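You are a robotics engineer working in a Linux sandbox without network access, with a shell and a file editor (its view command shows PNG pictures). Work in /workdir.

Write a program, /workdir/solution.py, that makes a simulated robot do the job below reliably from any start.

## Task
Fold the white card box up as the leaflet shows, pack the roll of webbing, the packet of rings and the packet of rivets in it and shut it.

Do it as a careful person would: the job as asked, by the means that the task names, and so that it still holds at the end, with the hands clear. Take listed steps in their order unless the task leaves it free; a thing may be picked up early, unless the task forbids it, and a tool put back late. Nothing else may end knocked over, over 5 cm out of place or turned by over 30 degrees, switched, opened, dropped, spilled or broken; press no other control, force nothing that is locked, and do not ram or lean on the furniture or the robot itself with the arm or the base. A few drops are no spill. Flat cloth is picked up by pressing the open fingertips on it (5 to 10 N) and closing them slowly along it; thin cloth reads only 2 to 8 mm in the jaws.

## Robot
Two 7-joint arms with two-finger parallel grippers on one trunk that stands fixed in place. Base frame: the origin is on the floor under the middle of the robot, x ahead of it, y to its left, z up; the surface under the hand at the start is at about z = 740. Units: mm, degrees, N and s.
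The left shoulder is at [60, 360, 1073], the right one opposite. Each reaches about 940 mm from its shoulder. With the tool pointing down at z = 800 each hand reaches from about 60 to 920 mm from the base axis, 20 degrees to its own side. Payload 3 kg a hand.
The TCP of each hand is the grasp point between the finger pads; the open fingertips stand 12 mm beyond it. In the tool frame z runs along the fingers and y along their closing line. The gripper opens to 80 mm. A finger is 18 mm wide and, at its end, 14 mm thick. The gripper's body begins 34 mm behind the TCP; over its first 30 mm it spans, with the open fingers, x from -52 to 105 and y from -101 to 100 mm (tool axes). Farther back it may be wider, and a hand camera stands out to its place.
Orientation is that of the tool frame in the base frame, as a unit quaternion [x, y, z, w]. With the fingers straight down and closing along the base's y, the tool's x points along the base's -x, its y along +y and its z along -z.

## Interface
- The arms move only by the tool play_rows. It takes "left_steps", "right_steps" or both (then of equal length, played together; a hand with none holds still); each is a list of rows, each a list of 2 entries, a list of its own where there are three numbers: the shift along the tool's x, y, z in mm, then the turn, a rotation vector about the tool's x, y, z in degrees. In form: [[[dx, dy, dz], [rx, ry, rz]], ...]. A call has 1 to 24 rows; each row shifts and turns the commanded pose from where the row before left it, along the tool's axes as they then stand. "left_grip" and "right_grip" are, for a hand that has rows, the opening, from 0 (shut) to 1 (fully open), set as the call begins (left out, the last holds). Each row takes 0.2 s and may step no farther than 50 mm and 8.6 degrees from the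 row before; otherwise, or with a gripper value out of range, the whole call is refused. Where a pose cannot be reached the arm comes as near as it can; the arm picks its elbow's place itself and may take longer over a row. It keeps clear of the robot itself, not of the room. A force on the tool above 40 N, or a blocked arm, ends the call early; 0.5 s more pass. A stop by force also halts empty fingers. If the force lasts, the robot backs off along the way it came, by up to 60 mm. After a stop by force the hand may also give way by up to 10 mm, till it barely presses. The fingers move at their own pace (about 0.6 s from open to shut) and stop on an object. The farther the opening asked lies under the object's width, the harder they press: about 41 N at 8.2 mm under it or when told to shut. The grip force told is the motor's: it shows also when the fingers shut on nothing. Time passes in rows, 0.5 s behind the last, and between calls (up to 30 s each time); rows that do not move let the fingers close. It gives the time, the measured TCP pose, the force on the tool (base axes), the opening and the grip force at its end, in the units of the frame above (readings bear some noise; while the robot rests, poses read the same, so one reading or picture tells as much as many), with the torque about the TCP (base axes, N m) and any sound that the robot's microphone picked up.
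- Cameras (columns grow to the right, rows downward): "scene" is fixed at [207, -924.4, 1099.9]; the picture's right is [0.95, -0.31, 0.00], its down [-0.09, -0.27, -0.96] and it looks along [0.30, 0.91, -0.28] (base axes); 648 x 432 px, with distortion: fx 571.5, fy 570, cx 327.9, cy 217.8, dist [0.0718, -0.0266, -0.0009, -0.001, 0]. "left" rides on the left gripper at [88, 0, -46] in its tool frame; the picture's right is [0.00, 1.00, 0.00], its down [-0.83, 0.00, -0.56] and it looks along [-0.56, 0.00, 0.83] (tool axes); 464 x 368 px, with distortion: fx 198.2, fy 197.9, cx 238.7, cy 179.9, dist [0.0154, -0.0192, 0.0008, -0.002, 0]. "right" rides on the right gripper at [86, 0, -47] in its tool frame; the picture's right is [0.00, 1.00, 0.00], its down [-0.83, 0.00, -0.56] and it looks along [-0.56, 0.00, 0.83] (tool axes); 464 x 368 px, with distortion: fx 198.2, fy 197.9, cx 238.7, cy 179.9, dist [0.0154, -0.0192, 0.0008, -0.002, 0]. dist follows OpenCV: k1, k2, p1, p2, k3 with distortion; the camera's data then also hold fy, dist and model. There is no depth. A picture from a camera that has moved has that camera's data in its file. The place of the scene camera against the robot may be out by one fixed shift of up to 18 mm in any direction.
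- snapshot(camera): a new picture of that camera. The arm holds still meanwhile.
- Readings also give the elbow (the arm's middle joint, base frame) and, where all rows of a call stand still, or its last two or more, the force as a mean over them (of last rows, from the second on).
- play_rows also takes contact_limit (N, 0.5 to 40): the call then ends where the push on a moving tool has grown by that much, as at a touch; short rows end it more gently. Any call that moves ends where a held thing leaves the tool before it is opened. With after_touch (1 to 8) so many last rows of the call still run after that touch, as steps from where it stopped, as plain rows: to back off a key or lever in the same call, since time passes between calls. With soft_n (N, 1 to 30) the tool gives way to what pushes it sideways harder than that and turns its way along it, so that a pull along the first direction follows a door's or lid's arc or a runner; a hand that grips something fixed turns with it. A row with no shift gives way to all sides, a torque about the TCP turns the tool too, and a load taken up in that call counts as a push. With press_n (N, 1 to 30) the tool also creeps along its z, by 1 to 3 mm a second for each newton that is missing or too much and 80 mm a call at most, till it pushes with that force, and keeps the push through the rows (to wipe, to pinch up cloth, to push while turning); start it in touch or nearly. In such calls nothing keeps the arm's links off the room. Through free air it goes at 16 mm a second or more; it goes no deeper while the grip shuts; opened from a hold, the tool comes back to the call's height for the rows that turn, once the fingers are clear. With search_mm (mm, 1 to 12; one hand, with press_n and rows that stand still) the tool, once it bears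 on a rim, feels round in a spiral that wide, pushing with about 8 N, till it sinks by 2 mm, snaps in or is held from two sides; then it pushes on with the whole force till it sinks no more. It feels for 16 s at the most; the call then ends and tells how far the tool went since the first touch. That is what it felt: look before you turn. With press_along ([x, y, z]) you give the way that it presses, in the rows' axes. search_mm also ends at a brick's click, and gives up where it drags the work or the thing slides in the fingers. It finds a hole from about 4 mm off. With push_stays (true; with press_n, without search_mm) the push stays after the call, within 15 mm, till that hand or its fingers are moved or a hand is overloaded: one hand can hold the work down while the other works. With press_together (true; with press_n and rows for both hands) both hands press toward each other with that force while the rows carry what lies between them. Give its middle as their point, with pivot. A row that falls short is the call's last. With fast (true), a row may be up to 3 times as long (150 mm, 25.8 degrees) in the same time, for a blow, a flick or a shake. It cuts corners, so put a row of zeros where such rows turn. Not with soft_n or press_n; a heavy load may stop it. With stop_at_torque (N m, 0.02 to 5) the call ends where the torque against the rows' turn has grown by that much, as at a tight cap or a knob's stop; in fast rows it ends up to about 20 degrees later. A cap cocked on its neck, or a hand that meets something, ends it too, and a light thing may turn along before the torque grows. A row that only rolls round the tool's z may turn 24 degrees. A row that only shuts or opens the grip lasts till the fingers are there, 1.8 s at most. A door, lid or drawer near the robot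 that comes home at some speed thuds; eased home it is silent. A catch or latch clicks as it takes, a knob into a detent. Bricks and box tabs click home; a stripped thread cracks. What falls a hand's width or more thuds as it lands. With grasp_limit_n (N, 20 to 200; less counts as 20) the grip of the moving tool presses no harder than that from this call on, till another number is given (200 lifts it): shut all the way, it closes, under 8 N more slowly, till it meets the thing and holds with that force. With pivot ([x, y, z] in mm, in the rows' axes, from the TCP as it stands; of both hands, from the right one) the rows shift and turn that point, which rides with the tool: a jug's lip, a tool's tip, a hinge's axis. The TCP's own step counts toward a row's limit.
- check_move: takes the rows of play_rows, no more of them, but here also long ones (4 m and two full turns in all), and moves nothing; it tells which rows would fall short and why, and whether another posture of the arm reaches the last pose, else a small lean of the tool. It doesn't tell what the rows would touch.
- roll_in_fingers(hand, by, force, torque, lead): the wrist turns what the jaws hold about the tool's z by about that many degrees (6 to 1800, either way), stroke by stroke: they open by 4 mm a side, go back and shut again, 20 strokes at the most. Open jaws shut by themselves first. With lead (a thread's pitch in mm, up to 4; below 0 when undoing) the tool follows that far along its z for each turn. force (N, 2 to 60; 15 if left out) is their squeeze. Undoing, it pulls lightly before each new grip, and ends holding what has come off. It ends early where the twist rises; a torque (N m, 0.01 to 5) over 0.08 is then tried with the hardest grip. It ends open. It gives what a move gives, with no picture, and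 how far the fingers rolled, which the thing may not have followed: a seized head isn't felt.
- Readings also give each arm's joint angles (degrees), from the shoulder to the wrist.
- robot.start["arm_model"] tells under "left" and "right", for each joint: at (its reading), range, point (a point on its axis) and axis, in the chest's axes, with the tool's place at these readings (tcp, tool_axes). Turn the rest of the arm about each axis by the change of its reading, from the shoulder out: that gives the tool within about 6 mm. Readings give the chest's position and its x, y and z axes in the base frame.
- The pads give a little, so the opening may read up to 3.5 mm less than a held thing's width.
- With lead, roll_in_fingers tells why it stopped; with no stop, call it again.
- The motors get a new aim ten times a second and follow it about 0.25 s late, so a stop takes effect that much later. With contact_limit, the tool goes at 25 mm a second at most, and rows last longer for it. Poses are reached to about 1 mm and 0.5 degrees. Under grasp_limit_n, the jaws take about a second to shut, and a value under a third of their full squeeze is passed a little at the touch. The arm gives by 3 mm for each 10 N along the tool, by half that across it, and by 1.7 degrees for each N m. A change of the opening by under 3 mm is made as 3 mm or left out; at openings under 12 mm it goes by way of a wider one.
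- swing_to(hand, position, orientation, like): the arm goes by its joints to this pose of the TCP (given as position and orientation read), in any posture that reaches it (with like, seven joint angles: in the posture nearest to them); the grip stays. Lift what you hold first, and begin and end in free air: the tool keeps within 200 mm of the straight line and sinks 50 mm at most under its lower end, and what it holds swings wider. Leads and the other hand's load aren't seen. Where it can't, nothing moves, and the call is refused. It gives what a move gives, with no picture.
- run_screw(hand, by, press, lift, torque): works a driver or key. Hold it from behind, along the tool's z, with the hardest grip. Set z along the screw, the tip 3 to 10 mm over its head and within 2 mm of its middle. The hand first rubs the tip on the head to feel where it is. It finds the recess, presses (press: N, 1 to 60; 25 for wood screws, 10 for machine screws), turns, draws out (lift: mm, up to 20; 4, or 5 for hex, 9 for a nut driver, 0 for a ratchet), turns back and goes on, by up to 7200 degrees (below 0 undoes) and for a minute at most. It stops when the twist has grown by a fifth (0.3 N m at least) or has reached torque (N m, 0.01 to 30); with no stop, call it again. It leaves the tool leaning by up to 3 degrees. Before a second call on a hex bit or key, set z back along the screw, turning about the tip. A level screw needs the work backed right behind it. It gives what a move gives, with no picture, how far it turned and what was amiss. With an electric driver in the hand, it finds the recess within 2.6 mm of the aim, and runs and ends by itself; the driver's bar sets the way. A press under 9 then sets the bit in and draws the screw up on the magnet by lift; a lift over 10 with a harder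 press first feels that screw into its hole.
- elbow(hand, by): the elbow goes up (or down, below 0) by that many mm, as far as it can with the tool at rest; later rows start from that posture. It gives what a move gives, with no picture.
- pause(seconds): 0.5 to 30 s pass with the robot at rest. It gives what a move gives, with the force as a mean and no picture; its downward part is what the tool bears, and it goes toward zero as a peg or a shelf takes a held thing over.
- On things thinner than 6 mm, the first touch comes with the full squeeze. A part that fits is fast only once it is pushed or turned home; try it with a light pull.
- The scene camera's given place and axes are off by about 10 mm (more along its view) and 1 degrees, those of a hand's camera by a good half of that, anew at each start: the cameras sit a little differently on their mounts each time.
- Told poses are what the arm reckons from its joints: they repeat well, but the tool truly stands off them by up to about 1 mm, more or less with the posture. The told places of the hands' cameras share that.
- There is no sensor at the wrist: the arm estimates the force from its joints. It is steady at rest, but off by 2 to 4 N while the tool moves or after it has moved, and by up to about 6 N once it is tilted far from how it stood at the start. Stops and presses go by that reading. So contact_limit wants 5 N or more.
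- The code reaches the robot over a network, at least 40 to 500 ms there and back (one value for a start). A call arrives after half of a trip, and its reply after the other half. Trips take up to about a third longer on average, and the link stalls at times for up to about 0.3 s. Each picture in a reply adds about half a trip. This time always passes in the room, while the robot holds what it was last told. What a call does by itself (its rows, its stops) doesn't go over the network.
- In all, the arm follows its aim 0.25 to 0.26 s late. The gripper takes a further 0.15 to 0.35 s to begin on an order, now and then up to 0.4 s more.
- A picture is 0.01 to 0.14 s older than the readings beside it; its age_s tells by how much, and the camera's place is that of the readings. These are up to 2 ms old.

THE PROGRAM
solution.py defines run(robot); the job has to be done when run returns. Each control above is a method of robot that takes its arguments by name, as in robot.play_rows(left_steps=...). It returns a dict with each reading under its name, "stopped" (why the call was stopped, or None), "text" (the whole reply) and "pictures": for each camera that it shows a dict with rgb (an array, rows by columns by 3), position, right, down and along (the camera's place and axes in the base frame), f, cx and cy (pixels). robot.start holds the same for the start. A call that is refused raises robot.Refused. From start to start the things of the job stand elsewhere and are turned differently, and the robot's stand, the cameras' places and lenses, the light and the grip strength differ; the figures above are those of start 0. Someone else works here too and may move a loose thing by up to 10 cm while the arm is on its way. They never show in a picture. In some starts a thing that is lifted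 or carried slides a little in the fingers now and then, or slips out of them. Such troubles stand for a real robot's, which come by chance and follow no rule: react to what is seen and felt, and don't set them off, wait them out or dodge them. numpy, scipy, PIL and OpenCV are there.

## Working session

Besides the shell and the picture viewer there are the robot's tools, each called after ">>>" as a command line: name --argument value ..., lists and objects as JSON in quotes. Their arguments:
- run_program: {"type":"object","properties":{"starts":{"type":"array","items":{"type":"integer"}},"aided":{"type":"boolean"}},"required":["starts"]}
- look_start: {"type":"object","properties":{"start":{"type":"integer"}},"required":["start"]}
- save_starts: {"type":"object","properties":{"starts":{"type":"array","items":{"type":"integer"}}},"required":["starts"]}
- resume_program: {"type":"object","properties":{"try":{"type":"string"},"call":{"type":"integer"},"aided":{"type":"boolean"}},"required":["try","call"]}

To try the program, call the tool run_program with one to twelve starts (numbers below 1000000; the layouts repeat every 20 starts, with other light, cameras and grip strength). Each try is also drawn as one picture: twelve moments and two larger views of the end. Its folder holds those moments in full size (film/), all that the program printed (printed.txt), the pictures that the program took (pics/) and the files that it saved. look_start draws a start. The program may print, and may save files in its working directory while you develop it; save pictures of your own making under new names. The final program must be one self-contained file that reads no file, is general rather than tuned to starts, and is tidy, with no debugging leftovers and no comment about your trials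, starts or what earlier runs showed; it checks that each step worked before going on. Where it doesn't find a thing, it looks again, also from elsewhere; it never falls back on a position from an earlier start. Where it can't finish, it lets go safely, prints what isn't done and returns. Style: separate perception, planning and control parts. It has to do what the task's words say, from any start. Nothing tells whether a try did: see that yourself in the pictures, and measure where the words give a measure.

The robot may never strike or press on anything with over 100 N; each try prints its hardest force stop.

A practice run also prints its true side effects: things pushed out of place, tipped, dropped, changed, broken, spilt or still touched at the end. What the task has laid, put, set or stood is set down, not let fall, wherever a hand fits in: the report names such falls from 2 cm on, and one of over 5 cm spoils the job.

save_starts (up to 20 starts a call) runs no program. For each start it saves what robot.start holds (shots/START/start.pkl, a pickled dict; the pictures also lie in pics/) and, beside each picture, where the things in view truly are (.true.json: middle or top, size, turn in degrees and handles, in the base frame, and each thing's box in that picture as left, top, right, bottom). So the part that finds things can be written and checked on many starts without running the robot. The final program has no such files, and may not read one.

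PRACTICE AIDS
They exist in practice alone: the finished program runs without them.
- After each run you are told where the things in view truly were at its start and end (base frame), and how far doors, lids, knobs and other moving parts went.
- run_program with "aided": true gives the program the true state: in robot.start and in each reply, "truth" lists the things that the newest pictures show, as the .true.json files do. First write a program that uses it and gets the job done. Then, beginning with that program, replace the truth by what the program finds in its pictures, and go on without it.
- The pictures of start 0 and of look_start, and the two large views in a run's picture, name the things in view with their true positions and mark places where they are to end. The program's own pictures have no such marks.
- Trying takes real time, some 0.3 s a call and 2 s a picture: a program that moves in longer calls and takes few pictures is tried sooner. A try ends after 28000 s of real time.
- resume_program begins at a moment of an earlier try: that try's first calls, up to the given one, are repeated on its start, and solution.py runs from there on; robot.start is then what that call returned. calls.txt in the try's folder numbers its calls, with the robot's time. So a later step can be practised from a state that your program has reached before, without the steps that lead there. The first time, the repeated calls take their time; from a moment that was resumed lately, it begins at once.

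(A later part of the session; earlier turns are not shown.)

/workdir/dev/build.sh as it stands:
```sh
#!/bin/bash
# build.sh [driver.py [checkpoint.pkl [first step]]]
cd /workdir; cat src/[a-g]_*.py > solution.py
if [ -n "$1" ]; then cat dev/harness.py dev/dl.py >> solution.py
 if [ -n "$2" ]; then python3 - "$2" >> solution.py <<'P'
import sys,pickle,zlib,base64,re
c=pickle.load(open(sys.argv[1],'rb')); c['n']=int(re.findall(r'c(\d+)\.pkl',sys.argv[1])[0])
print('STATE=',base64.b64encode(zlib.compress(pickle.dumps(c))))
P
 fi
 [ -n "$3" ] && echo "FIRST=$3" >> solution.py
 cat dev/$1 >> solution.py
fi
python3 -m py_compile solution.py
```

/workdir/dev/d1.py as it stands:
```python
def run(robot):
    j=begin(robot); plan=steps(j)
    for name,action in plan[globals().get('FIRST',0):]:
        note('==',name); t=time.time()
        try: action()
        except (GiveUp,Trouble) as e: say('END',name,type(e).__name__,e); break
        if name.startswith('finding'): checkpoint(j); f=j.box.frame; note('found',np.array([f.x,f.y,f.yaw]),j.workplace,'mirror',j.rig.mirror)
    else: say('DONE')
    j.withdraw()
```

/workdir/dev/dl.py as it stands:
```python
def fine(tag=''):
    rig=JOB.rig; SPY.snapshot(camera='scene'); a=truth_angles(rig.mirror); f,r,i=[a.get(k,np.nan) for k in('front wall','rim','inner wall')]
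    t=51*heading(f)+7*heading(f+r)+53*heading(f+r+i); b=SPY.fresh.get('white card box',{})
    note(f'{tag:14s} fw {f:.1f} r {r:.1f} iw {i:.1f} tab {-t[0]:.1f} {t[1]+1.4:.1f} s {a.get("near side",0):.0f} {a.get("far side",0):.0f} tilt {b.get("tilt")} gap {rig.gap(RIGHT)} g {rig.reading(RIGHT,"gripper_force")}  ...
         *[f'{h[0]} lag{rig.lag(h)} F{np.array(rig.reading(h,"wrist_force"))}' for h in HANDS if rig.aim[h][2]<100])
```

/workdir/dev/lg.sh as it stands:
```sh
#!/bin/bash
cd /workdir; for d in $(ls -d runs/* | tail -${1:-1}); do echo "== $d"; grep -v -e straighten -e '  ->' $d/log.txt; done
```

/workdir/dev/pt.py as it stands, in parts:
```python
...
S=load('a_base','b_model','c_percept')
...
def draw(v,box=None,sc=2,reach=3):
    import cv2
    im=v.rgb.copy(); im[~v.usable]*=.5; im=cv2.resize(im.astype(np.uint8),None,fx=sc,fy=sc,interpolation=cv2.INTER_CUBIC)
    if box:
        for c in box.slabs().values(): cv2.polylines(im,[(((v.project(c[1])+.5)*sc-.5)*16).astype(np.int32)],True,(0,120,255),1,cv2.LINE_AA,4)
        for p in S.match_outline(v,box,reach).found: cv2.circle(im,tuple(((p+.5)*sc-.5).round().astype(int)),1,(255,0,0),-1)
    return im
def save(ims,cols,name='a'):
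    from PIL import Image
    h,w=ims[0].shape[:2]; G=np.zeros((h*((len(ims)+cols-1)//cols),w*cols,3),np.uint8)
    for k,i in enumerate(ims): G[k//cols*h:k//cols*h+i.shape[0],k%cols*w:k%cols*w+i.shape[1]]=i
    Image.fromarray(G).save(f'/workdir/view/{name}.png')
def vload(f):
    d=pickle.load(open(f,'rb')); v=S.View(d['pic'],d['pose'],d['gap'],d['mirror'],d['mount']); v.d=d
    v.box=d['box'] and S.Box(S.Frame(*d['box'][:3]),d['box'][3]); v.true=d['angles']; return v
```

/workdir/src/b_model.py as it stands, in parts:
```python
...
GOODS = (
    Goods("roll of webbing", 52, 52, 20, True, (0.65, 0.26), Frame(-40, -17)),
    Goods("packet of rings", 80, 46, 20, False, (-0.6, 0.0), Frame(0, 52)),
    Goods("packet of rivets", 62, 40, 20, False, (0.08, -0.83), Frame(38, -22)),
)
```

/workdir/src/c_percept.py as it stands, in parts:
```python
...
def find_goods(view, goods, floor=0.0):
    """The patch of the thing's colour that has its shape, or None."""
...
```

>>> resume_program --try "067_start4" --call 256 --aided true

```text
start 4: the program ran to its end; ended at 971 s after 108 calls; force stops 0; side effects: none; picture: runs/073_start4/film.png
truly, at the start (base frame, mm): white card box middle [475.0, 110.0, 741.0], turned 157.0 degrees; roll of webbing middle [356.0, -367.0, 750.0], turned 50.0 degrees; white card box inside top [474.0, 108.0, 743.0], turned 157.0 degrees; packet of rings middle [470.0, -269.0, 750.0], turned 89.0 degrees; packet of rivets middle [663.0, 385.0, 750.0], turned 170.0 degrees; white card box front wall middle [518.0, 213.0, 741.0], turned to -0.0 degrees (shut 90.0, open 0.0); white card box wall top middle [530.0, 240.0, 741.0], turned to -0.0 degrees (shut 90.0, open 0.0); white card box right front ear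 middle [411.0, 259.0, 741.0], turned to -0.0 degrees (shut 90.0, open 0.0); white card box inner wall middle [541.0, 266.0, 741.0], turned to -0.0 degrees (shut 90.0, open 0.0); white card box right side middle [367.0, 155.0, 741.0], turned to 0.0 degrees (shut 90.0, open 0.0); white card box left front ear middle [626.0, 168.0, 741.0], turned to -0.0 degrees (shut 90.0, open 0.0); white card box left side middle [583.0, 64.0, 741.0], turned to 0.0 degrees (shut 90.0, open 0.0); white card box back wall middle [431.0, 6.0, 741.0], turned to -0.0 degrees (shut 90.0, open 0.0); white card box right back ear middle [324.0, 52.0, 741.0], turned to 0.0 degrees (shut 90.0, open 0.0); white card box left lid wing middle [487.0, -137.0, 741.0], turned to 0.0 degrees (shut 90.0, open 0.0); white card box left back ear middle [539.0, -39.0, 741.0], turned to 0.0 degrees (shut 90.0, open 0.0)
truly, at the end (base frame, mm): white card box inside top [422.0, 104.0, 743.0], turned -167.0 degrees; white card box wall top middle [403.0, 187.0, 793.0], turned to 80.3 degrees (shut 90.0, open 0.0); white card box front wall middle [403.0, 190.0, 767.0], turned to 89.5 degrees (shut 90.0, open 0.0); white card box inner wall middle [404.0, 183.0, 769.0], turned to 98.8 degrees (shut 90.0, open 0.0); white card box lid flap middle [405.0, 179.0, 773.0], turned to 87.6 degrees (shut 90.0, open 0.0); white card box lid middle [423.0, 98.0, 793.0], turned to 92.1 degrees (shut 90.0, open 0.0); white card box left lid wing middle [508.0, 121.0, 773.0], turned to 88.6 degrees (shut 90.0, open 0.0); white card box left side middle [511.0, 125.0, 767.0], turned to 89.5 degrees (shut 90.0, open 0.0); white card box right lid wing middle [337.0, 83.0, 773.0], turned to 89.0 degrees (shut 90.0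, open 0.0); white card box right side middle [332.0, 85.0, 767.0], turned to 89.5 degrees (shut 90.0, open 0.0); white card box back wall middle [441.0, 20.0, 767.0], turned to 87.5 degrees (shut 90.0, open 0.0); suitcase wheel middle [500.0, -695.0, 746.0], turned -90.0 degrees; axle pin middle [410.0, -720.0, 766.0], turned -90.0 degrees; suitcase wheel middle [595.0, -695.0, 746.0], turned -90.0 degrees
truly, parts that move: white card box front wall turns from 90 (shut) to 0 (open) degrees: -0 at the start, -0 to 89.9 on the way, 89.5 at the end; white card box wall top turns from 90 (shut) to 0 (open) degrees: -0 at the start, -0 to 80.6 on the way, 80.3 at the end; white card box right front ear turns from 90 (shut) to 0 (open) degrees: -0 at the start, -0 to 89.6 on the way, 89.6 at the end; white card box inner wall turns from 90 (shut) to 0 (open) degrees: -0 at the start, -0 to 98.8 on the way, 98.8 at the end; white card box right side turns from 90 (shut) to 0 (open) degrees: 0 at the start, 0 to 89.5 on the way, 89.5 at the end; white card box left front ear turns from 90 (shut) to 0 (open) degrees: -0 at the start, -0 to 89.6 on the way, 89.6 at the end; white card box left side turns from 90 (shut) to 0 (open) degrees: 0 at the start, 0 to 89.5 on the way, 89.5 at the end; white card box back wall turns from 90 (shut) to 0 (open) degrees: -0 at the start, -0 to 90.5 on the way, 87.5 at the end
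DONE
```

```bash
cd /workdir && bash dev/lg.sh 1 | cut -c1-220
```

```text
== runs/073_start4
[256] == packing the roll of webbing
[262] picked roll of webbing 52.8 52 Frame(x=np.float64(355.5923446998183), y=np.float64(365.66085837496274), yaw=np.float64(1.2398483758369943), z=0.0) 0.4
[265] approach 0.59 [-0.3  1.6  0. ] -0.1
[270] == packing the packet of rings
[276] picked packet of rings 45.2 46 Frame(x=np.float64(475.7079955232845), y=np.float64(351.858852100066), yaw=np.float64(91.98419535579792), z=0.0) 0.4
[279] approach 0.52 [-1.3  0.1  0. ] -0.5
[284] == packing the packet of rivets
[296] picked packet of rivets 39.0 40 Frame(x=np.float64(663.93521681392), y=np.float64(-386.88435537811426), yaw=np.float64(9.934289426347634), z=0.0) 0.5
[299] approach 0.65 [-0.2 -0.7  0. ] 0.2
[304] == checking the packing
[308] == shutting the lid
[311] approach 0.9 [-0.3 -0.5  0. ] -0.0
[318]   peek top fp=76 r=80 fw=90 iw=98 l=14 fwg=89 nwg=89 fs=89 ns=89 fbe=86 nbe=86 box 422 -103 -12 r lag[ 0.7 -0.9  6.2] F[ 0.7  0.5 21.8]
[328] inspect t=865 box 422.8 -104.1 -12.6 err 0.8 -1.1 -0.6 | est bw=17 l=2 | true fp=79 bw=19 nbe=84 l=-1
[328]     goods ebbing [-39.9 -20.4] 5 h20 m0.8  rings [ 1.1 51.9] -0 h20 m0.6 rivets [ 39.  -24.3] -0 h20 m0.7
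[336]   peek raised l=52 bw=90 fbe=90 nbe=90 box 422 -104 -13 r lag[ 1.9 -0.5  6.9] F[-1.4  1.5 23.8]
[339]   peek 72 l=71 box 421 -105 -13 l lag[0.3 0.4 0.2] F[-0.9 -0.4  1.3] r lag[0.7 0.1 0.8] F[-1.5 -0.1  0.1]
[341]   peek pushed l=72 fp=110 box 421 -105 -13 l lag[ 0.4  0.8 -0.1] F[-0.6 -1.4  1.1] r lag[0.6 0.6 1. ] F[-1.9  0.8 -0.6]
[343]   peek tucked l=79 fp=113 bw=89 box 422 -105 -13 l lag[1.  1.2 0.7] F[ 0.  -2.5  1.8] r lag[ 0.4 -0.2  1. ] F[-2.1  2.1 -0.5]
[350]   peek down l=92 fp=88 bw=90 fs=90 ns=90 box 422 -105 -13 l lag[0.8 0.2 1.1] F[-1.3  0.2  4.7] r lag[0.8 0.9 1.3] F[-1.5  0.   2.6]
[359] fit_shut 0.7916666666666666
[362] fit_shut 0.9714285714285714
[363]   peek lid seen fbe=89 bw=88 nbe=89 box 422 -105 -13
```

```bash
cd /workdir && bash dev/build.sh d1.py
```

```text
(no output)
```

>>> run_program --starts '[5,19,13,6]' --aided true

```text
start 5: the program ran to its end; ended at 318 s after 163 calls; force stops 1, the hardest at 40 N; side effects: none; picture: runs/074_start5/film.png
truly, at the start (base frame, mm): white card box middle [440.0, -10.0, 741.0], turned 12.0 degrees; roll of webbing middle [361.0, -285.0, 750.0], turned 133.0 degrees; white card box inside top [440.0, -9.0, 743.0], turned 12.0 degrees; packet of rings middle [471.0, -335.0, 750.0], turned -102.0 degrees; packet of rivets middle [576.0, 431.0, 750.0], turned 141.0 degrees; white card box right back ear middle [531.0, 124.0, 741.0], turned to 0.0 degrees (shut 90.0, open 0.0); leaflet middle [742.0, 150.0, 873.0], turned -101.0 degrees; white card box inner wall middle [476.0, -176.0, 741.0], turned to -0.0 degrees (shut 90.0, open 0.0); white card box right lid wing middle [497.0, 230.0, 741.0], turned to 0.0 degrees (shut 90.0, open 0.0); white card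 box back wall middle [416.0, 99.0, 741.0], turned to -0.0 degrees (shut 90.0, open 0.0); white card box right side middle [555.0, 15.0, 741.0], turned to 0.0 degrees (shut 90.0, open 0.0); white card box wall top middle [470.0, -148.0, 741.0], turned to -0.0 degrees (shut 90.0, open 0.0); white card box lid middle [393.0, 204.0, 741.0], turned to 0.0 degrees (shut 90.0, open 0.0); white card box right front ear middle [579.0, -95.0, 741.0], turned to -0.0 degrees (shut 90.0, open 0.0); white card box front wall middle [464.0, -120.0, 741.0], turned to -0.0 degrees (shut 90.0, open 0.0); stapler arm middle [850.0, -381.0, 781.0], turned to -0.0 degrees (shut 0.0, open 9.0)
truly, at the end (base frame, mm): white card box middle [448.0, -7.0, 741.0], turned 14.0 degrees; roll of webbing middle [548.0, 321.0, 750.0], turned 123.0 degrees; white card box inside top [448.0, -6.0, 743.0], turned 14.0 degrees; packet of rings middle [471.0, -335.0, 750.0], turned -102.0 degrees; packet of rivets middle [576.0, 431.0, 750.0], turned 141.0 degrees; white card box lid flap middle [369.0, 305.0, 742.0], turned to 0.0 degrees (shut 90.0, open 0.0); white card box right lid wing middle [497.0, 235.0, 742.0], turned to 0.0 degrees (shut 90.0, open 0.0); white card box lid middle [394.0, 205.0, 742.0], turned to -0.0 degrees (shut 90.0, open 0.0); white card box inner wall middle [490.0, -171.0, 742.0], turned to -0.0 degrees (shut 90.0, open 0.0); white card box left front ear middle [364.0, -145.0, 749.0], turned to 0.0 degrees (shut 90.0, open 0.0); white card box left lid wing middle [290.0, 182.0, 742.0], turned to 0.0 degrees (shut 90.0, open 0.0); white card box wall top middle [483.0, -144.0, 742.0], turned to -0.0 degrees (shut 90.0, open 0.0); white card box front wall middle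 [476.0, -116.0, 742.0], turned to 0.0 degrees (shut 90.0, open 0.0); white card box right back ear middle [534.0, 130.0, 742.0], turned to 0.1 degrees (shut 90.0, open 0.0); white card box back wall middle [420.0, 102.0, 742.0], turned to 0.0 degrees (shut 90.0, open 0.0); suitcase wheel middle [450.0, -645.0, 746.0], turned -90.0 degrees
truly, parts that move: white card box right back ear turns from 90 (shut) to 0 (open) degrees: 0 at the start, 0 to 0.1 on the way, 0.1 at the end; white card box inner wall turns from 90 (shut) to 0 (open) degrees: -0 at the start, -0 to -0 on the way, -0 at the end; white card box right lid wing turns from 90 (shut) to 0 (open) degrees: 0 at the start, 0 to 0 on the way, 0 at the end; white card box back wall turns from 90 (shut) to 0 (open) degrees: -0 at the start, -0 to 0.1 on the way, 0 at the end; white card box right side turns from 90 (shut) to 0 (open) degrees: 0 at the start, 0 to 0.2 on the way, 0.2 at the end; white card box wall top turns from 90 (shut) to 0 (open) degrees: -0 at the start, -0 to -0 on the way, -0 at the end; white card box lid turns from 90 (shut) to 0 (open) degrees: 0 at the start, -0.1 to 0 on the way, -0 at the end; white card box right front ear turns from 90 (shut) to 0 (open) degrees: -0 at the start, -0 to 0.1 on the way, 0.1 at the end
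[44] heard: thud
folding the near side: the near side slipped off the finger
folding the near side: the near side slipped off the finger
folding the near side: the near side slipped off the finger
folding the near side: the near side slipped off the finger
END folding the near side GiveUp no success in folding the near side

start 19: the program ran to its end; ended at 608 s after 264 calls; force stops 0; side effects: none; picture: runs/074_start19/film.png
truly, at the start (base frame, mm): white card box middle [678.0, -32.0, 741.0], turned 24.0 degrees; roll of webbing middle [613.0, -278.0, 750.0], turned 178.0 degrees; white card box inside top [677.0, -30.0, 743.0], turned 24.0 degrees; packet of rings middle [663.0, -436.0, 750.0], turned -146.0 degrees; packet of rivets middle [634.0, 392.0, 750.0], turned -47.0 degrees; white card box left lid wing middle [490.0, 128.0, 741.0], turned to 0.0 degrees (shut 90.0, open 0.0); white card box lid middle [589.0, 169.0, 741.0], turned to -0.0 degrees (shut 90.0, open 0.0); white card box left back ear middle [526.0, 23.0, 741.0], turned to 0.0 degrees (shut 90.0, open 0.0); white card box back wall middle [632.0, 71.0, 741.0], turned to -0.0 degrees (shut 90.0, open 0.0); white card box lid flap middle [548.0, 262.0, 741.0], turned to -0.0 degrees (shut 90.0, open 0.0); white card box left front ear middle [616.0, -182.0, 741.0], turned to -0.0 degrees (shut 90.0, open 0.0); white card box right lid wing middle [685.0, 215.0, 741.0], turned to 0.0 degrees (shut 90.0, open 0.0); white card box left side middle [571.0, -79.0, 741.0], turned to 0.0 degrees (shut 90.0, open 0.0); white card box right back ear middle [740.0, 118.0, 741.0], turned to 0.0 degrees (shut 90.0, open 0.0); white card box inner wall middle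 [746.0, -187.0, 741.0], turned to -0.0 degrees (shut 90.0, open 0.0); white card box wall top middle [735.0, -161.0, 741.0], turned to -0.0 degrees (shut 90.0, open 0.0)
truly, at the end (base frame, mm): white card box middle [606.0, -105.0, 742.0], turned -7.0 degrees; roll of webbing middle [733.0, -345.0, 750.0], turned 178.0 degrees; white card box inside top [606.0, -103.0, 743.0], turned -7.0 degrees; packet of rings middle [663.0, -436.0, 750.0], turned -146.0 degrees; packet of rivets middle [634.0, 392.0, 750.0], turned -47.0 degrees; white card box wall top middle [596.0, -187.0, 793.0], turned to 78.7 degrees (shut 90.0, open 0.0); white card box left front ear middle [534.0, -180.0, 767.0], turned to 89.6 degrees (shut 90.0, open 0.0); white card box front wall middle [595.0, -191.0, 767.0], turned to 89.6 degrees (shut 90.0, open 0.0); white card box inner wall middle [596.0, -184.0, 769.0], turned to 100.3 degrees (shut 90.0, open 0.0); white card box lid flap middle [644.0, 215.0, 742.0], turned to 0.1 degrees (shut 90.0, open 0.0); white card box left lid wing middle [526.0, 129.0, 742.0], turned to 0.2 degrees (shut 90.0, open 0.0); white card box left side middle [515.0, -94.0, 767.0], turned to 90.2 degrees (shut 90.0, open 0.0); white card box lid middle [631.0, 113.0, 741.0], turned to 0.0 degrees (shut 90.0, open 0.0); white card box right side middle [696.0, -115.0, 767.0], turned to 90.2 degrees (shut 90.0, open 0.0); white card box left back ear middle [553.0, -12.0, 767.0], turned to 84.5 degrees (shut 90.0, open 0.0); white card box right lid wing middle [738.0, 104.0, 742.0], turned to 0.1 degrees (shut 90.0, open 0.0)
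truly, parts that move: white card box left lid wing turns from 90 (shut) to 0 (open) degrees: 0 at the start, 0 to 0.2 on the way, 0.2 at the end; white card box lid turns from 90 (shut) to 0 (open) degrees: -0 at the start, -0.1 to 0.2 on the way, 0 at the end; white card box left back ear turns from 90 (shut) to 0 (open) degrees: 0 at the start, -50 to 161.9 on the way, 84.5 at the end; white card box back wall turns from 90 (shut) to 0 (open) degrees: -0 at the start, -0 to 3.3 on the way, -0 at the end; white card box lid flap turns from 90 (shut) to 0 (open) degrees: -0 at the start, -0 to 0.1 on the way, 0.1 at the end; white card box left front ear turns from 90 (shut) to 0 (open) degrees: -0 at the start, -46.1 to 163.7 on the way, 89.6 at the end; white card box right lid wing turns from 90 (shut) to 0 (open) degrees: 0 at the start, 0 to 0.1 on the way, 0.1 at the end; white card box left side turns from 90 (shut) to 0 (open) degrees: 0 at the start, 0 to 152.1 on the way, 90.2 at the end
locking the front wall: the inner wall slipped off the finger
[179] STOP ['succeeds', 'roll_front', 'work'] stopped in row 3 (right hand): the held thing left the tool; the commanded pose is now the measured one
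[220] STOP ['bite', 'take_stand', 'travel'] right hand out of reach, approached as far as the arm can: row 15 (row 15: the arm is stretched; short by 23.0 mm and 3.0 degrees)
folding the far wing: right hand out of reach, approached as far as the arm can: row 15 (row 15: the arm is stretched; short by 23.0 mm and 3.0 degrees)
[232] STOP ['bite', 'take_stand', 'travel'] right hand out of reach, approached as far as the arm can: row 15 (row 15: the arm is stretched; short by 23.0 mm and 4.0 degrees)
folding the far wing: right hand out of reach, approached as far as the arm can: row 15 (row 15: the arm is stretched; short by 23.0 mm and 4.0 degrees)
[244] STOP ['bite', 'take_stand', 'travel'] right hand out of reach, approached as far as the arm can: row 15 (row 15: the arm is stretched; short by 22.0 mm and 3.0 degrees)
folding the far wing: right hand out of reach, approached as far as the arm can: row 15 (row 15: the arm is stretched; short by 22.0 mm and 3.0 degrees)
[256] STOP ['bite', 'take_stand', 'travel'] right hand out of reach, approached as far as the arm can: row 15 (row 15: the arm is stretched; short by 22.0 mm and 3.0 degrees)
folding the far wing: right hand out of reach, approached as far as the arm can: row 15 (row 15: the arm is stretched; short by 22.0 mm and 3.0 degrees)
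END folding the far wing GiveUp no success in folding the far wing

start 13: the program ran to its end; ended at 125 s after 78 calls; force stops 4, the hardest at 40 N; side effects: none; picture: runs/074_start13/film.png
truly, at the start (base frame, mm): white card box middle [481.0, -237.0, 741.0], turned 11.0 degrees; roll of webbing middle [401.0, -491.0, 750.0], turned 87.0 degrees; white card box inside top [481.0, -235.0, 743.0], turned 11.0 degrees; packet of rings middle [605.0, -533.0, 750.0], turned 63.0 degrees; packet of rivets middle [580.0, 285.0, 750.0], turned 132.0 degrees; white card box left front ear middle [386.0, -368.0, 741.0], turned to -0.0 degrees (shut 90.0, open 0.0); white card box right lid wing middle [545.0, 2.0, 741.0], turned to 0.0 degrees (shut 90.0, open 0.0); leaflet middle [800.0, -132.0, 873.0], turned -91.0 degrees; white card box left side middle [366.0, -258.0, 741.0], turned to 0.0 degrees (shut 90.0, open 0.0); white card box wall top middle [507.0, -375.0, 741.0], turned to -0.0 degrees (shut 90.0, open 0.0); white card box front wall middle [501.0, -347.0, 741.0], turned to -0.0 degrees (shut 90.0, open 0.0); white card box right back ear middle [576.0, -105.0, 741.0], turned to 0.0 degrees (shut 90.0, open 0.0); white card box inner wall middle [512.0, -403.0, 741.0], turned to -0.0 degrees (shut 90.0, open 0.0); white card box lid middle [441.0, -21.0, 741.0], turned to 0.0 degrees (shut 90.0, open 0.0); white card box lid flap middle [422.0, 80.0, 741.0], turned to 0.0 degrees (shut 90.0, open 0.0); white card box back wall middle [460.0, -126.0, 741.0], turned to -0.0 degrees (shut 90.0, open 0.0)
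truly, at the end (base frame, mm): white card box middle [481.0, -219.0, 741.0], turned 10.0 degrees; roll of webbing middle [401.0, -491.0, 750.0], turned 87.0 degrees; white card box inside top [480.0, -218.0, 743.0], turned 10.0 degrees; packet of rings middle [605.0, -533.0, 750.0], turned 63.0 degrees; packet of rivets middle [580.0, 285.0, 750.0], turned 132.0 degrees; white card box left front ear middle [386.0, -351.0, 742.0], turned to 0.0 degrees (shut 90.0, open 0.0); white card box wall top middle [506.0, -358.0, 742.0], turned to -0.0 degrees (shut 90.0, open 0.0); white card box front wall middle [501.0, -330.0, 742.0], turned to 0.0 degrees (shut 90.0, open 0.0); white card box inner wall middle [511.0, -386.0, 742.0], turned to -0.0 degrees (shut 90.0, open 0.0); white card box left side middle [365.0, -240.0, 742.0], turned to 0.1 degrees (shut 90.0, open 0.0); white card box right front ear middle [616.0, -309.0, 742.0], turned to 0.0 degrees (shut 90.0, open 0.0); white card box right side middle [596.0, -198.0, 742.0], turned to 0.1 degrees (shut 90.0, open 0.0); white card box left back ear middle [346.0, -130.0, 742.0], turned to 0.1 degrees (shut 90.0, open 0.0); white card box back wall middle [461.0, -109.0, 741.0], turned to -0.0 degrees (shut 90.0, open 0.0); white card box lid flap middle [423.0, 97.0, 741.0], turned to 0.0 degrees (shut 90.0, open 0.0); white card box right back ear middle [576.0, -88.0, 742.0], turned to 0.1 degrees (shut 90.0, open 0.0)
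truly, parts that move: white card box left front ear turns from 90 (shut) to 0 (open) degrees: -0 at the start, -0 to -0 on the way, 0 at the end; white card box right lid wing turns from 90 (shut) to 0 (open) degrees: 0 at the start, 0 to 0 on the way, 0 at the end; white card box left side turns from 90 (shut) to 0 (open) degrees: 0 at the start, 0 to 0.1 on the way, 0.1 at the end; white card box wall top turns from 90 (shut) to 0 (open) degrees: -0 at the start, -0 to -0 on the way, -0 at the end; white card box front wall turns from 90 (shut) to 0 (open) degrees: -0 at the start, -0 to 0.1 on the way, 0 at the end; white card box right back ear turns from 90 (shut) to 0 (open) degrees: 0 at the start, 0 to 0.1 on the way, 0.1 at the end; white card box inner wall turns from 90 (shut) to 0 (open) degrees: -0 at the start, -0 to -0 on the way, -0 at the end; white card box lid turns from 90 (shut) to 0 (open) degrees: 0 at the start, 0 to 0 on the way, 0 at the end
[26] STOP ['draw_in_blank', 'succeeds', 'drag'] stopped in row 3 (right hand): the force on the tool passed its limit at 40 N (the readings are from after the stop); the commanded pose is 
drawing the flat box within reach: stopped in row 3 (right hand): the force on the tool passed its limit at 40 N (the readings are from after the stop); the commanded pose is now the measured one
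[40] STOP ['draw_in_blank', 'succeeds', 'drag'] stopped in row 5 (right hand): the force on the tool passed its limit at 40 N (the readings are from after the stop); the commanded pose is 
drawing the flat box within reach: stopped in row 5 (right hand): the force on the tool passed its limit at 40 N (the readings are from after the stop); the commanded pose is now the measured one
[54] STOP ['draw_in_blank', 'succeeds', 'drag'] stopped in row 5 (right hand): the force on the tool passed its limit at 40 N (the readings are from after the stop); the commanded pose is 
drawing the flat box within reach: stopped in row 5 (right hand): the force on the tool passed its limit at 40 N (the readings are from after the stop); the commanded pose is now the measured one
[68] STOP ['draw_in_blank', 'succeeds', 'drag'] stopped in row 3 (right hand): the force on the tool passed its limit at 40 N (the readings are from after the stop); the commanded pose is 
drawing the flat box within reach: stopped in row 3 (right hand): the force on the tool passed its limit at 40 N (the readings are from after the stop); the commanded pose is now the measured one
END drawing the box within reach GiveUp no success in drawing the flat box within reach

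start 6: the program ran to its end; ended at 502 s after 212 calls; force stops 1, the hardest at 40 N; side effects: none; picture: runs/074_start6/film.png
truly, at the start (base frame, mm): white card box middle [396.0, -14.0, 741.0], turned -25.0 degrees; roll of webbing middle [352.0, -341.0, 750.0], turned -60.0 degrees; white card box inside top [396.0, -12.0, 743.0], turned -25.0 degrees; packet of rings middle [508.0, -335.0, 750.0], turned -51.0 degrees; packet of rivets middle [310.0, 304.0, 750.0], turned -151.0 degrees; leaflet middle [738.0, 109.0, 873.0], turned -86.0 degrees; white card box right lid wing middle [587.0, 142.0, 741.0], turned to 0.0 degrees (shut 90.0, open 0.0); white card box lid middle [489.0, 184.0, 741.0], turned to 0.0 degrees (shut 90.0, open 0.0); white card box right back ear middle [549.0, 37.0, 741.0], turned to 0.0 degrees (shut 90.0, open 0.0); white card box lid flap middle [533.0, 277.0, 741.0], turned to 0.0 degrees (shut 90.0, open 0.0); white card box back wall middle [444.0, 88.0, 741.0], turned to -0.0 degrees (shut 90.0, open 0.0); white card box left lid wing middle [394.0, 233.0, 741.0], turned to 0.0 degrees (shut 90.0, open 0.0); white card box right side middle [501.0, -64.0, 741.0], turned to 0.0 degrees (shut 90.0, open 0.0); white card box right front ear middle [453.0, -165.0, 741.0], turned to -0.0 degrees (shut 90.0, open 0.0); white card box left back ear middle [338.0, 137.0, 741.0], turned to 0.0 degrees (shut 90.0, open 0.0); white card box inner wall middle [323.0, -167.0, 741.0], turned to -0.0 degrees (shut 90.0, open 0.0)
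truly, at the end (base frame, mm): white card box middle [350.0, -102.0, 742.0], turned -5.0 degrees; roll of webbing middle [412.0, -368.0, 750.0], turned -60.0 degrees; white card box inside top [350.0, -100.0, 743.0], turned -5.0 degrees; packet of rings middle [531.0, -359.0, 750.0], turned -51.0 degrees; packet of rivets middle [310.0, 304.0, 750.0], turned -151.0 degrees; white card box inner wall middle [334.0, -271.0, 742.0], turned to 0.1 degrees (shut 90.0, open 0.0); white card box right front ear middle [404.0, -194.0, 768.0], turned to 84.1 degrees (shut 90.0, open 0.0); white card box wall top middle [336.0, -242.0, 742.0], turned to 0.2 degrees (shut 90.0, open 0.0); white card box lid flap middle [381.0, 218.0, 742.0], turned to 0.1 degrees (shut 90.0, open 0.0); white card box front wall middle [339.0, -214.0, 742.0], turned to -0.3 degrees (shut 90.0, open 0.0); white card box left front ear middle [233.0, -199.0, 767.0], turned to -31.1 degrees (shut 90.0, open 0.0); white card box right side middle [442.0, -111.0, 767.0], turned to 88.6 degrees (shut 90.0, open 0.0); white card box lid middle [371.0, 116.0, 741.0], turned to 0.0 degrees (shut 90.0, open 0.0); white card box right lid wing middle [477.0, 110.0, 742.0], turned to 0.2 degrees (shut 90.0, open 0.0); white card box left lid wing middle [265.0, 130.0, 742.0], turned to 0.2 degrees (shut 90.0, open 0.0); suitcase wheel middle [450.0, -645.0, 746.0], turned -90.0 degrees
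truly, parts that move: white card box right lid wing turns from 90 (shut) to 0 (open) degrees: 0 at the start, 0 to 0.2 on the way, 0.2 at the end; white card box lid turns from 90 (shut) to 0 (open) degrees: 0 at the start, -0.1 to 0.2 on the way, 0 at the end; white card box right back ear turns from 90 (shut) to 0 (open) degrees: 0 at the start, -54.1 to 0.2 on the way, -29.5 at the end; white card box lid flap turns from 90 (shut) to 0 (open) degrees: 0 at the start, 0 to 0.1 on the way, 0.1 at the end; white card box back wall turns from 90 (shut) to 0 (open) degrees: -0 at the start, -0.2 to 0.1 on the way, 0 at the end; white card box left lid wing turns from 90 (shut) to 0 (open) degrees: 0 at the start, 0 to 0.2 on the way, 0.2 at the end; white card box right side turns from 90 (shut) to 0 (open) degrees: 0 at the start, 0 to 153.3 on the way, 88.6 at the end; white card box right front ear turns from 90 (shut) to 0 (open) degrees: -0 at the start, -46.9 to 160.8 on the way, 84.1 at the end
folding the near side: the near side slipped off the finger
folding the near side: the near side slipped off the finger
[158] STOP ['succeeds', 'sweep_ears', 'travel'] right hand out of reach, approached as far as the arm can: row 12 (row 12: joint 1, 4 at its end (1 is at the shoulder); short by 9.0 mm and
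turning the ears in: right hand out of reach, approached as far as the arm can: row 12 (row 12: joint 1, 4 at its end (1 is at the shoulder); short by 9.0 mm and 4.0 degrees)
[172] STOP ['succeeds', 'sweep_ears', 'travel'] right hand out of reach, approached as far as the arm can: row 6 (row 6: joint 2, 4 at its end (1 is at the shoulder); short by 24.0 mm and 
turning the ears in: right hand out of reach, approached as far as the arm can: row 6 (row 6: joint 2, 4 at its end (1 is at the shoulder); short by 24.0 mm and 1.0 degrees)
[187] STOP ['succeeds', 'sweep_ears', 'travel'] right hand out of reach, approached as far as the arm can: row 6 (row 6: joint 2, 4 at its end (1 is at the shoulder); short by 25.0 mm and 
turning the ears in: right hand out of reach, approached as far as the arm can: row 6 (row 6: joint 2, 4 at its end (1 is at the shoulder); short by 25.0 mm and 1.0 degrees)
[202] STOP ['succeeds', 'sweep_ears', 'travel'] right hand out of reach, approached as far as the arm can: row 6 (row 6: joint 2, 4 at its end (1 is at the shoulder); short by 24.0 mm and 
turning the ears in: right hand out of reach, approached as far as the arm can: row 6 (row 6: joint 2, 4 at its end (1 is at the shoulder); short by 24.0 mm and 1.0 degrees)
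END turning the front ears in GiveUp no success in turning the ears in
```

```bash
cd /workdir; bash dev/lg.sh 4 | sed -e 's/np.float64//g' -e 's/\([0-9]\.[0-9]\)[0-9]\{4,\}/\1/g' | cut -c1-200
```

```text
== runs/074_start13
[0] == finding the box
[20] found [ 480.9 -235.2   10.3] Frame(x=410, y=-105.0, yaw=-10.0, z=0.0) mirror 1
[20] == drawing the box within reach
[20] first place Frame(x=(480.9), y=(-115.2), yaw=(10.3), z=0.0)
[23] approach 0.8 [0.8 1.1 0. ] -0.1
[35] inspect t=62 box 480.3 -233.5 10.3 err 0.3 1.5 0.3 | est  | true 
[37] approach 0.81 [1.2 0.6 0. ] -0.1
[49] inspect t=82 box 480.6 -226.8 10.1 err 0.6 1.2 0.1 | est  | true 
[51] approach 0.87 [0.9 0.1 0. ] -0.1
[63] inspect t=102 box 480.8 -220.4 10.1 err -0.2 0.6 0.1 | est  | true 
[65] approach 0.83 [1.  0.6 0. ] -0.1
[77] inspect t=121 box 481.0 -218.3 10.0 err 0.0 0.7 0.0 | est  | true 
== runs/074_start19
[0] == finding the box
[20] found [676.8 -31.3  23.9] Frame(x=610, y=-105.0, yaw=-5.0, z=0.0) mirror 1
[20] == drawing the box within reach
[20] first place Frame(x=(676.7), y=(-31.3), yaw=(23.8), z=0.0)
[27] picked roll of webbing 51.5 52 Frame(x=(611.9), y=(-277.3), yaw=(3.0), z=0.0) 0.4
[33] == folding the near side
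[35] approach 0.93 [-0.1  0.1  0. ] -0.2
[42] bite near side dz 0.20 z 0.9 clear 0.7 then 1.1 resisted 3.1
[43]    left 2.4
[48]   peek peak ns=150 nfe=-38 nbe=-38 box 685 -29 27 l lag[3.7 1.4 7.2] F[ 3.1  0.9 10.9] r lag[ 0.5 -0.1  8.9] F[-7.2 -2.1 18. ]
[56] inspect t=131 box 681.5 -28.8 26.5 err -2.5 0.2 -0.5 | est ns=91 nfe=-36 nbe=-36 | true ns=91 nbe=-27 nfe=-24
[56] == folding the far side
[58] approach 0.86 [0.  1.2 0. ] -0.1
[67] approach 0.61 [-1.3 -0.1  0. ] -0.3
[75] bite far side dz 0.23 z 0.4 clear 0.2 then 1.7 resisted 4.3
[76]    left 5.2
[81]   peek peak fs=149 ffe=-35 ns=90 fbe=-34 box 607 -108 -7 l lag[ 0.4 -1.7  7.3] F[-3.5  0.  13.7] r lag[ 3.9 -0.1 10.4] F[ 4.8 -1.5 20.4]
[91] inspect t=231 box 605.4 -106.0 -6.7 err -1.6 1.0 0.3 | est fs=91 ffe=-24 fbe=-28 | true fs=91 fbe=-28 ffe=-25
[91] == turning the front ears in
[94] approach 0.88 [ 1.  -1.2  0. ] -0.1
[110] inspect t=285 box 605.9 -105.4 -6.7 err -1.1 1.6 0.3 | est ns=89 nfe=85 fs=88 ffe=81 | true fs=88 ffe=83 nfe=86
[113] approach 0.77 [ 1.2 -1.5  0. ] 0.1
[125] inspect t=325 box 605.4 -105.6 -6.7 err -1.6 1.4 0.3 | est ns=89 nfe=85 fs=88 ffe=86 | true ffe=87
[125] == turning the back ears in
[127] approach 0.94 [0.4 0.7 0. ] 0.1
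[144] inspect t=378 box 605.5 -105.9 -7.0 err -1.5 1.1 0.0 | est ns=88 nbe=86 fs=89 fbe=83 | true fbe=82 nbe=85
[144] == locking the front wall
[147] approach 0.67 [ 1.4 -1.2  0. ] 0.1
[154] bite inner wall dz -0.07 z 0.9 clear 0.2 then 0.2 resisted 4.6
[155]    left 1.4
[162] inspect t=416 box 606.3 -103.6 -7.1 err -0.7 1.4 -0.1 | est fw=-1 r=6 iw=25 | true r=5 iw=24
[165] approach 0.69 [ 0.8 -1.2  0. ] 0.1
[174] rolled         fw 90.3 r 17.9 iw 102.3 tab 48.1 32.1 s 88 89 tilt 0 gap 55.7 g 0.1 clicks 0 l lag[ 2.9 -0.7  7.1] F[-1.3  0.5 16.5] r lag[1.7 1.6 2.3] F[ 0.3 -0.3  6.6]
[191] latch 13.6     fw 90.5 r 57.4 iw 120.6 tab 7.8 3.1 s 90 90 tilt 0 gap 10.0 g 11.0 clicks 0 l lag[ 2.4 -1.2  7.1] F[ 0.2 -0.7 14.7] r lag[ 3.6 -0.5 12.5] F[ 0.7 -1.4 26.8]
[195] latch 15.5     fw 90.5 r 60.8 iw 118.6 tab 6.7 2.8 s 90 90 tilt 0 gap 9.3 g 7.9 clicks 0 l lag[ 2.4 -1.1  7.1] F[ 0.4 -0.8 14.6] r lag[ 4.  -0.6 14.1] F[-0.3 -1.8 29.4]
[199] latch 16.7     fw 90.0 r 68.7 iw 111.3 tab 6.5 1.9 s 90 90 tilt 0 gap 9.3 g 7.9 clicks 0 l lag[ 2.4 -1.1  7.1] F[ 0.  -0.3 14.9] r lag[ 4.1 -0.6 14.3] F[ 0.7 -3.  29.2]
[202] latch 17.7     fw 89.6 r 80.2 iw 100.2 tab 6.5 0.6 s 90 90 tilt 0 gap 9.3 g 8.3 clicks 2 l lag[ 2.3 -1.   7.1] F[ 0.1 -0.1 14.8] r lag[ 4.3 -0.5 14.2] F[ 0.2 -3.3 31.4]
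[214] inspect t=511 box 606.8 -103.8 -6.8 err -0.2 1.2 0.2 | est fw=89 r=80 iw=100 | true r=79 ffe=90 iw=100 fw=90 nfe=90 ns=90
[214] == folding the far wing
[217] approach 0.81 [-1.  -0.9  0. ] -0.2
[227] inspect t=537 box 607.1 -105.2 -6.7 err 1.1 -0.2 0.3 | est fwg=2 | true 
[229] approach 0.85 [-2.2  1.1  0. ] -0.3
[239] inspect t=559 box 606.3 -104.6 -6.7 err 0.3 0.4 0.3 | est fwg=2 | true 
[241] approach 0.84 [-1.7  0.2  0. ] -0.3
[251] inspect t=582 box 606.2 -104.8 -6.7 err 0.2 0.2 0.3 | est fwg=1 | true 
[253] approach 0.8 [-1.6  0.6  0. ] -0.2
[263] inspect t=605 box 606.1 -104.6 -6.6 err 0.1 0.4 0.4 | est fwg=2 | true 
== runs/074_start5
[0] == finding the box
[20] found [439.9  -9.7  12.5] Frame(x=350, y=-90.0, yaw=-5.0, z=0.0) mirror 1
[20] == drawing the box within reach
[20] first place Frame(x=(439.9), y=(-9.7), yaw=(12.5), z=0.0)
[27] picked roll of webbing 53.1 52 Frame(x=(362.2), y=(-282.8), yaw=(1.9), z=0.0) 0.4
[53] picked roll of webbing 53.1 52 Frame(x=(418.6), y=(-335.6), yaw=(3.9), z=0.0) 0.4
[74] picked roll of webbing 51.8 52 Frame(x=(496.5), y=(14.4), yaw=(0.6), z=0.0) 0.4
[80] == folding the near side
[88] approach 0.99 [-0.6  2.4  0. ] -0.1
[96] bite near side dz 0.27 z 0.9 clear 0.7 then 0.6 resisted 3.4
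[97]    left -0.3
[105] inspect t=181 box 442.7 -7.4 13.2 err 0.7 1.6 0.2 | est ns=9 nfe=0 nbe=2 | true ns=12
[107] approach 0.98 [-1.6  1.4  0. ] -0.1
[115] bite near side dz 0.24 z 0.9 clear 0.8 then 0.3 resisted 4.4
[116]    left -1.8
[124] inspect t=226 box 444.2 -6.8 13.7 err 0.2 2.2 0.7 | est ns=14 nfe=1 nbe=3 | true ns=18
[126] approach 0.98 [-1.3  0.8  0. ] 0.0
[134] bite near side dz 0.24 z 0.9 clear 0.8 then 0.8 resisted 3.3
[135]    left -2.4
[143] inspect t=270 box 446.5 -6.3 14.0 err 0.5 1.7 0.0 | est ns=15 nfe=-0 nbe=3 | true 
[145] approach 0.99 [-1.6  0.7  0. ] 0.0
[153] bite near side dz 0.14 z 0.9 clear 0.5 then 0.3 resisted 4.1
[154]    left -2.4
[162] inspect t=315 box 448.3 -5.4 14.5 err 0.3 1.6 0.5 | est ns=12 nfe=1 nbe=3 | true 
== runs/074_start6
[0] == finding the box
[20] found [396.2 -13.6 -25.3] Frame(x=355, y=-105.0, yaw=-5.0, z=0.0) mirror 1
[20] == drawing the box within reach
[20] first place Frame(x=(396.1), y=(-13.5), yaw=(-25.2), z=0.0)
[27] picked roll of webbing 51.5 52 Frame(x=(352.8), y=(-340.3), yaw=(2.1), z=0.0) 0.9
[44] picked packet of rings 45.2 46 Frame(x=(509.3), y=(-335.4), yaw=(-51.5), z=0.0) 0.4
[50] == folding the near side
[58] approach 0.93 [ 0.7 -0.5  0. ] 0.1
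[65] bite near side dz -0.36 z 0.9 clear 0.8 then 0.7 resisted 5.1
[66]    left 0.4
[74] inspect t=138 box 398.5 -13.8 -25.9 err 1.5 1.2 0.1 | est ns=10 nfe=1 nbe=1 | true ns=12
[76] approach 0.92 [ 0.5 -1.6  0. ] 0.2
[84] bite near side dz -0.26 z 0.5 clear -0.0 then -0.1 resisted 4.4
[85]    left -1.5
[93] inspect t=183 box 400.6 -15.0 -26.3 err 1.6 1.0 -0.3 | est ns=19 nfe=0 nbe=1 | true ns=20
[95] approach 0.98 [-0.1 -0.1  0. ] -0.1
[102]   peek peak ns=154 nbe=-48 nfe=-56 box 401 -16 -27 l lag[-2.7  0.4  6.9] F[-12.    6.5  22.8] r lag[2.4 0.9 7.3] F[ 3.6 -1.1 13. ]
[111] inspect t=242 box 402.4 -15.5 -27.2 err 1.4 1.5 -0.2 | est ns=92 nfe=-31 nbe=-27 | true ns=92 nbe=-26 nfe=-31
[111] == folding the far side
[114] approach 0.86 [-0.8 -0.6  0. ] -0.2
[124] approach 0.59 [-2.   0.2  0. ] -0.1
[131] bite far side dz -0.04 z 0.9 clear 0.7 then 2.6 resisted 3.7
[132]    left 5.2
[137]   peek peak fs=153 ffe=-47 ns=90 fbe=-52 box 352 -107 -6 l lag[-1.7 -2.2  6.7] F[-3.3  2.9 19.4] r lag[ 2.5 -0.1  8. ] F[ 5.7 -2.3 23.6]
[147] inspect t=350 box 352.0 -106.6 -5.6 err 0.0 -0.6 0.4 | est fs=91 ffe=-25 fbe=-30 | true fs=92 fbe=-30 ffe=-25
[147] == turning the front ears in
[150] approach 0.78 [0.9 0.2 0. ] -0.0
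[166] inspect t=401 box 351.6 -105.4 -5.6 err -0.4 0.6 0.4 | est ns=89 nfe=-30 fs=88 ffe=83 | true fs=89 ffe=84
[169] approach 0.72 [ 0.9 -0.2  0. ] -0.0
[180] inspect t=431 box 351.0 -104.8 -5.5 err 0.0 0.2 0.5 | est ns=89 nfe=-30 fs=88 ffe=83 | true 
[184] approach 0.73 [1. 0. 0.] -0.0
[195] inspect t=464 box 350.6 -103.2 -5.5 err -0.4 0.8 0.5 | est ns=89 nfe=-30 fs=88 ffe=83 | true 
[199] approach 0.69 [ 0.8 -0.2  0. ] -0.0
[210] inspect t=497 box 350.0 -101.8 -5.5 err 0.0 0.2 -0.5 | est ns=89 nfe=-30 fs=88 ffe=84 | true 
```

```bash
cd /workdir && sed -n 20,82p runs/074_start5/calls.txt | cut -c1-170
```

```text
20 35.0 s play_rows
21 39.1 s play_rows
22 41.9 s play_rows
23 42.0 s snapshot
24 43.4 s play_rows
25 44.4 s play_rows
26 46.6 s play_rows
27 48.8 s play_rows
28 51.8 s play_rows
29 52.6 s play_rows
30 54.6 s play_rows
31 56.6 s play_rows
32 57.9 s play_rows
33 58.0 s snapshot
34 58.9 s play_rows
35 59.7 s swing_to
36 60.9 s play_rows
37 61.7 s play_rows
38 62.5 s swing_to
39 64.3 s play_rows
40 66.0 s swing_to
41 69.0 s play_rows
42 69.2 s snapshot
43 72.2 s play_rows
44 74.0 s play_rows
45 74.1 s snapshot
46 74.3 s snapshot
47 76.8 s play_rows
48 79.4 s play_rows
49 79.5 s snapshot
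50 80.9 s play_rows
51 81.9 s play_rows
52 84.1 s play_rows
53 86.3 s play_rows
54 89.5 s play_rows
55 90.3 s play_rows
56 92.1 s play_rows
57 93.9 s play_rows
58 95.1 s play_rows
59 95.2 s snapshot
60 96.2 s play_rows
61 97.0 s swing_to
62 98.2 s play_rows
63 99.0 s play_rows
64 99.8 s swing_to
65 101.6 s play_rows
66 104.6 s play_rows
67 104.7 s snapshot
68 107.8 s play_rows
69 111.0 s play_rows
70 111.0 s snapshot
71 112.5 s play_rows
72 113.3 s play_rows
73 117.7 s play_rows
74 119.9 s play_rows
75 125.1 s play_rows
76 125.9 s play_rows
77 127.8 s play_rows
78 129.8 s play_rows
79 131.1 s play_rows
80 131.1 s snapshot
81 132.2 s play_rows
82 133.0 s swing_to
```

View /workdir/runs/074_start5/film.png

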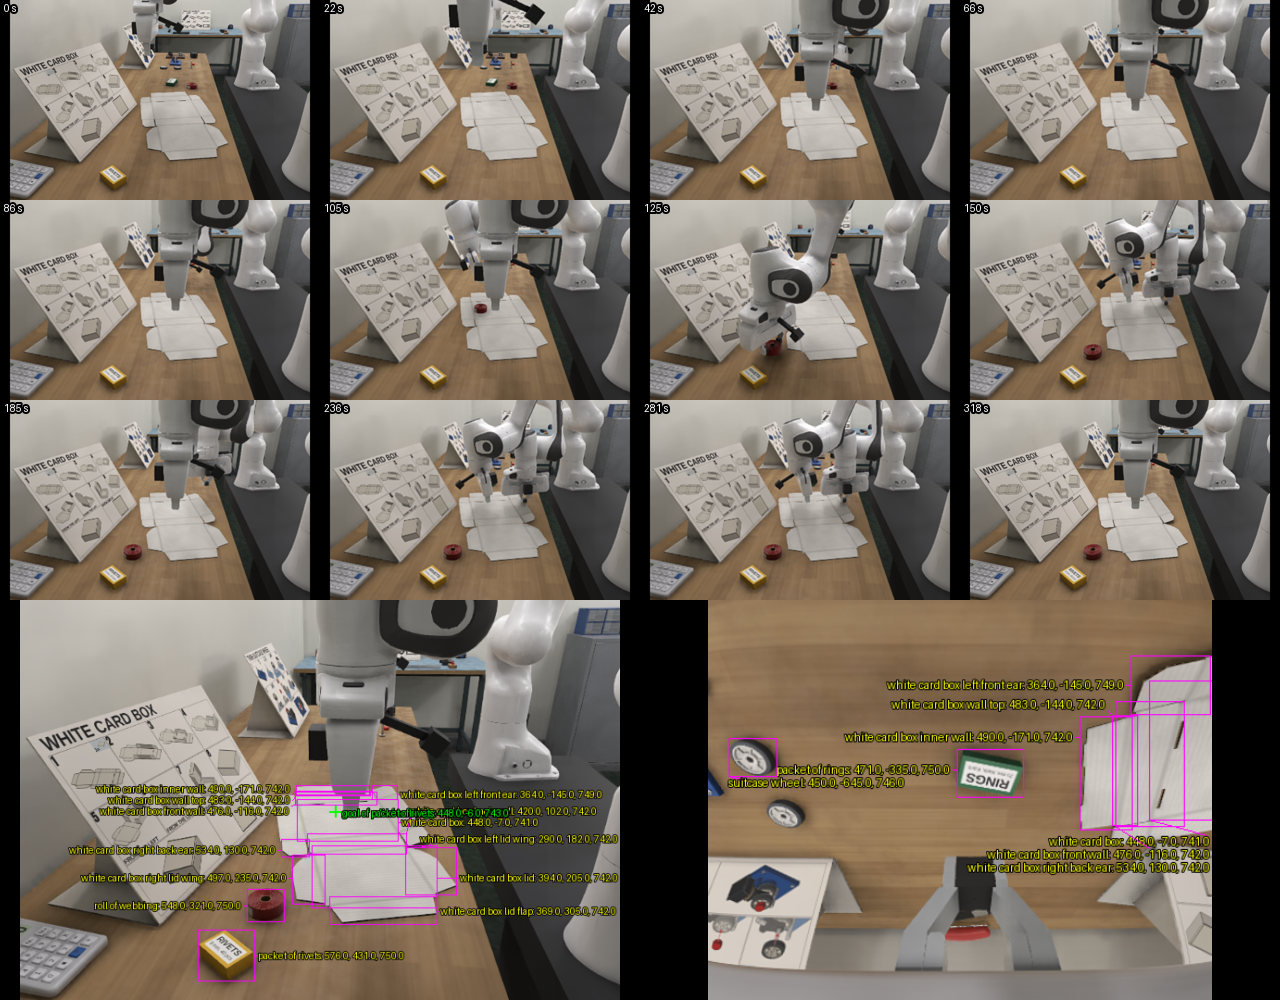

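```bash
cd /workdir/dev && cat > /tmp/a.py <<'E'
import sys,glob; sys.path.insert(0,'/workdir/dev')
from pt import *
ims=[]
for n in (23,33,42,46,49,59):
    v=vload(f'/workdir/runs/074_start5/v{n:03d}.pkl'); ims.append(draw(v,None,1)); s=S.find_goods(v,S.GOODS[0]); print(n,v.d['pose'],v.d['gap'],s and (s.frame,s.misfit),v.d['truth'].get('roll of webbing',{}).get('centre'))
save(ims,3)
E
python3 /tmp/a.py
```

```text
23 [ 360.6  -284.4   122.3   209.91    0.14   -0.08] 80.0 (Frame(x=np.float64(362.2732346257357), y=np.float64(-282.8562178962995), yaw=np.float64(1.9494275988862566), z=0.0), np.float64(0.44507220152665106)) [361.0, -285.0, 750.0]
33 [ 385.7  -424.5   109.5   209.91   -0.     -0.  ] 64.2 None [382.0, -420.0, 840.0]
42 [504.     5.   151.2  192.44  17.52   3.88] 64.2 None [499.0, 9.0, 882.0]
46 [ 431.8  -300.4   392.1   180.     11.93   -0.  ] 80.0 (Frame(x=np.float64(418.25541473914694), y=np.float64(-336.4369033591294), yaw=np.float64(-2.4676314068150753), z=0.0), np.float64(0.78791773834482)) [417.0, -337.0, 750.0]
49 [ 418.3  -336.6   122.    180.11    0.11   -0.23] 80.0 (Frame(x=np.float64(418.6923756285511), y=np.float64(-335.6046823022397), yaw=np.float64(3.9745407962409587), z=0.0), np.float64(0.41720781656285316)) [417.0, -337.0, 750.0]
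59 [ 395.6  -423.8   109.1   180.11    0.     -0.23] 64.2 None [394.0, -419.0, 840.0]
```

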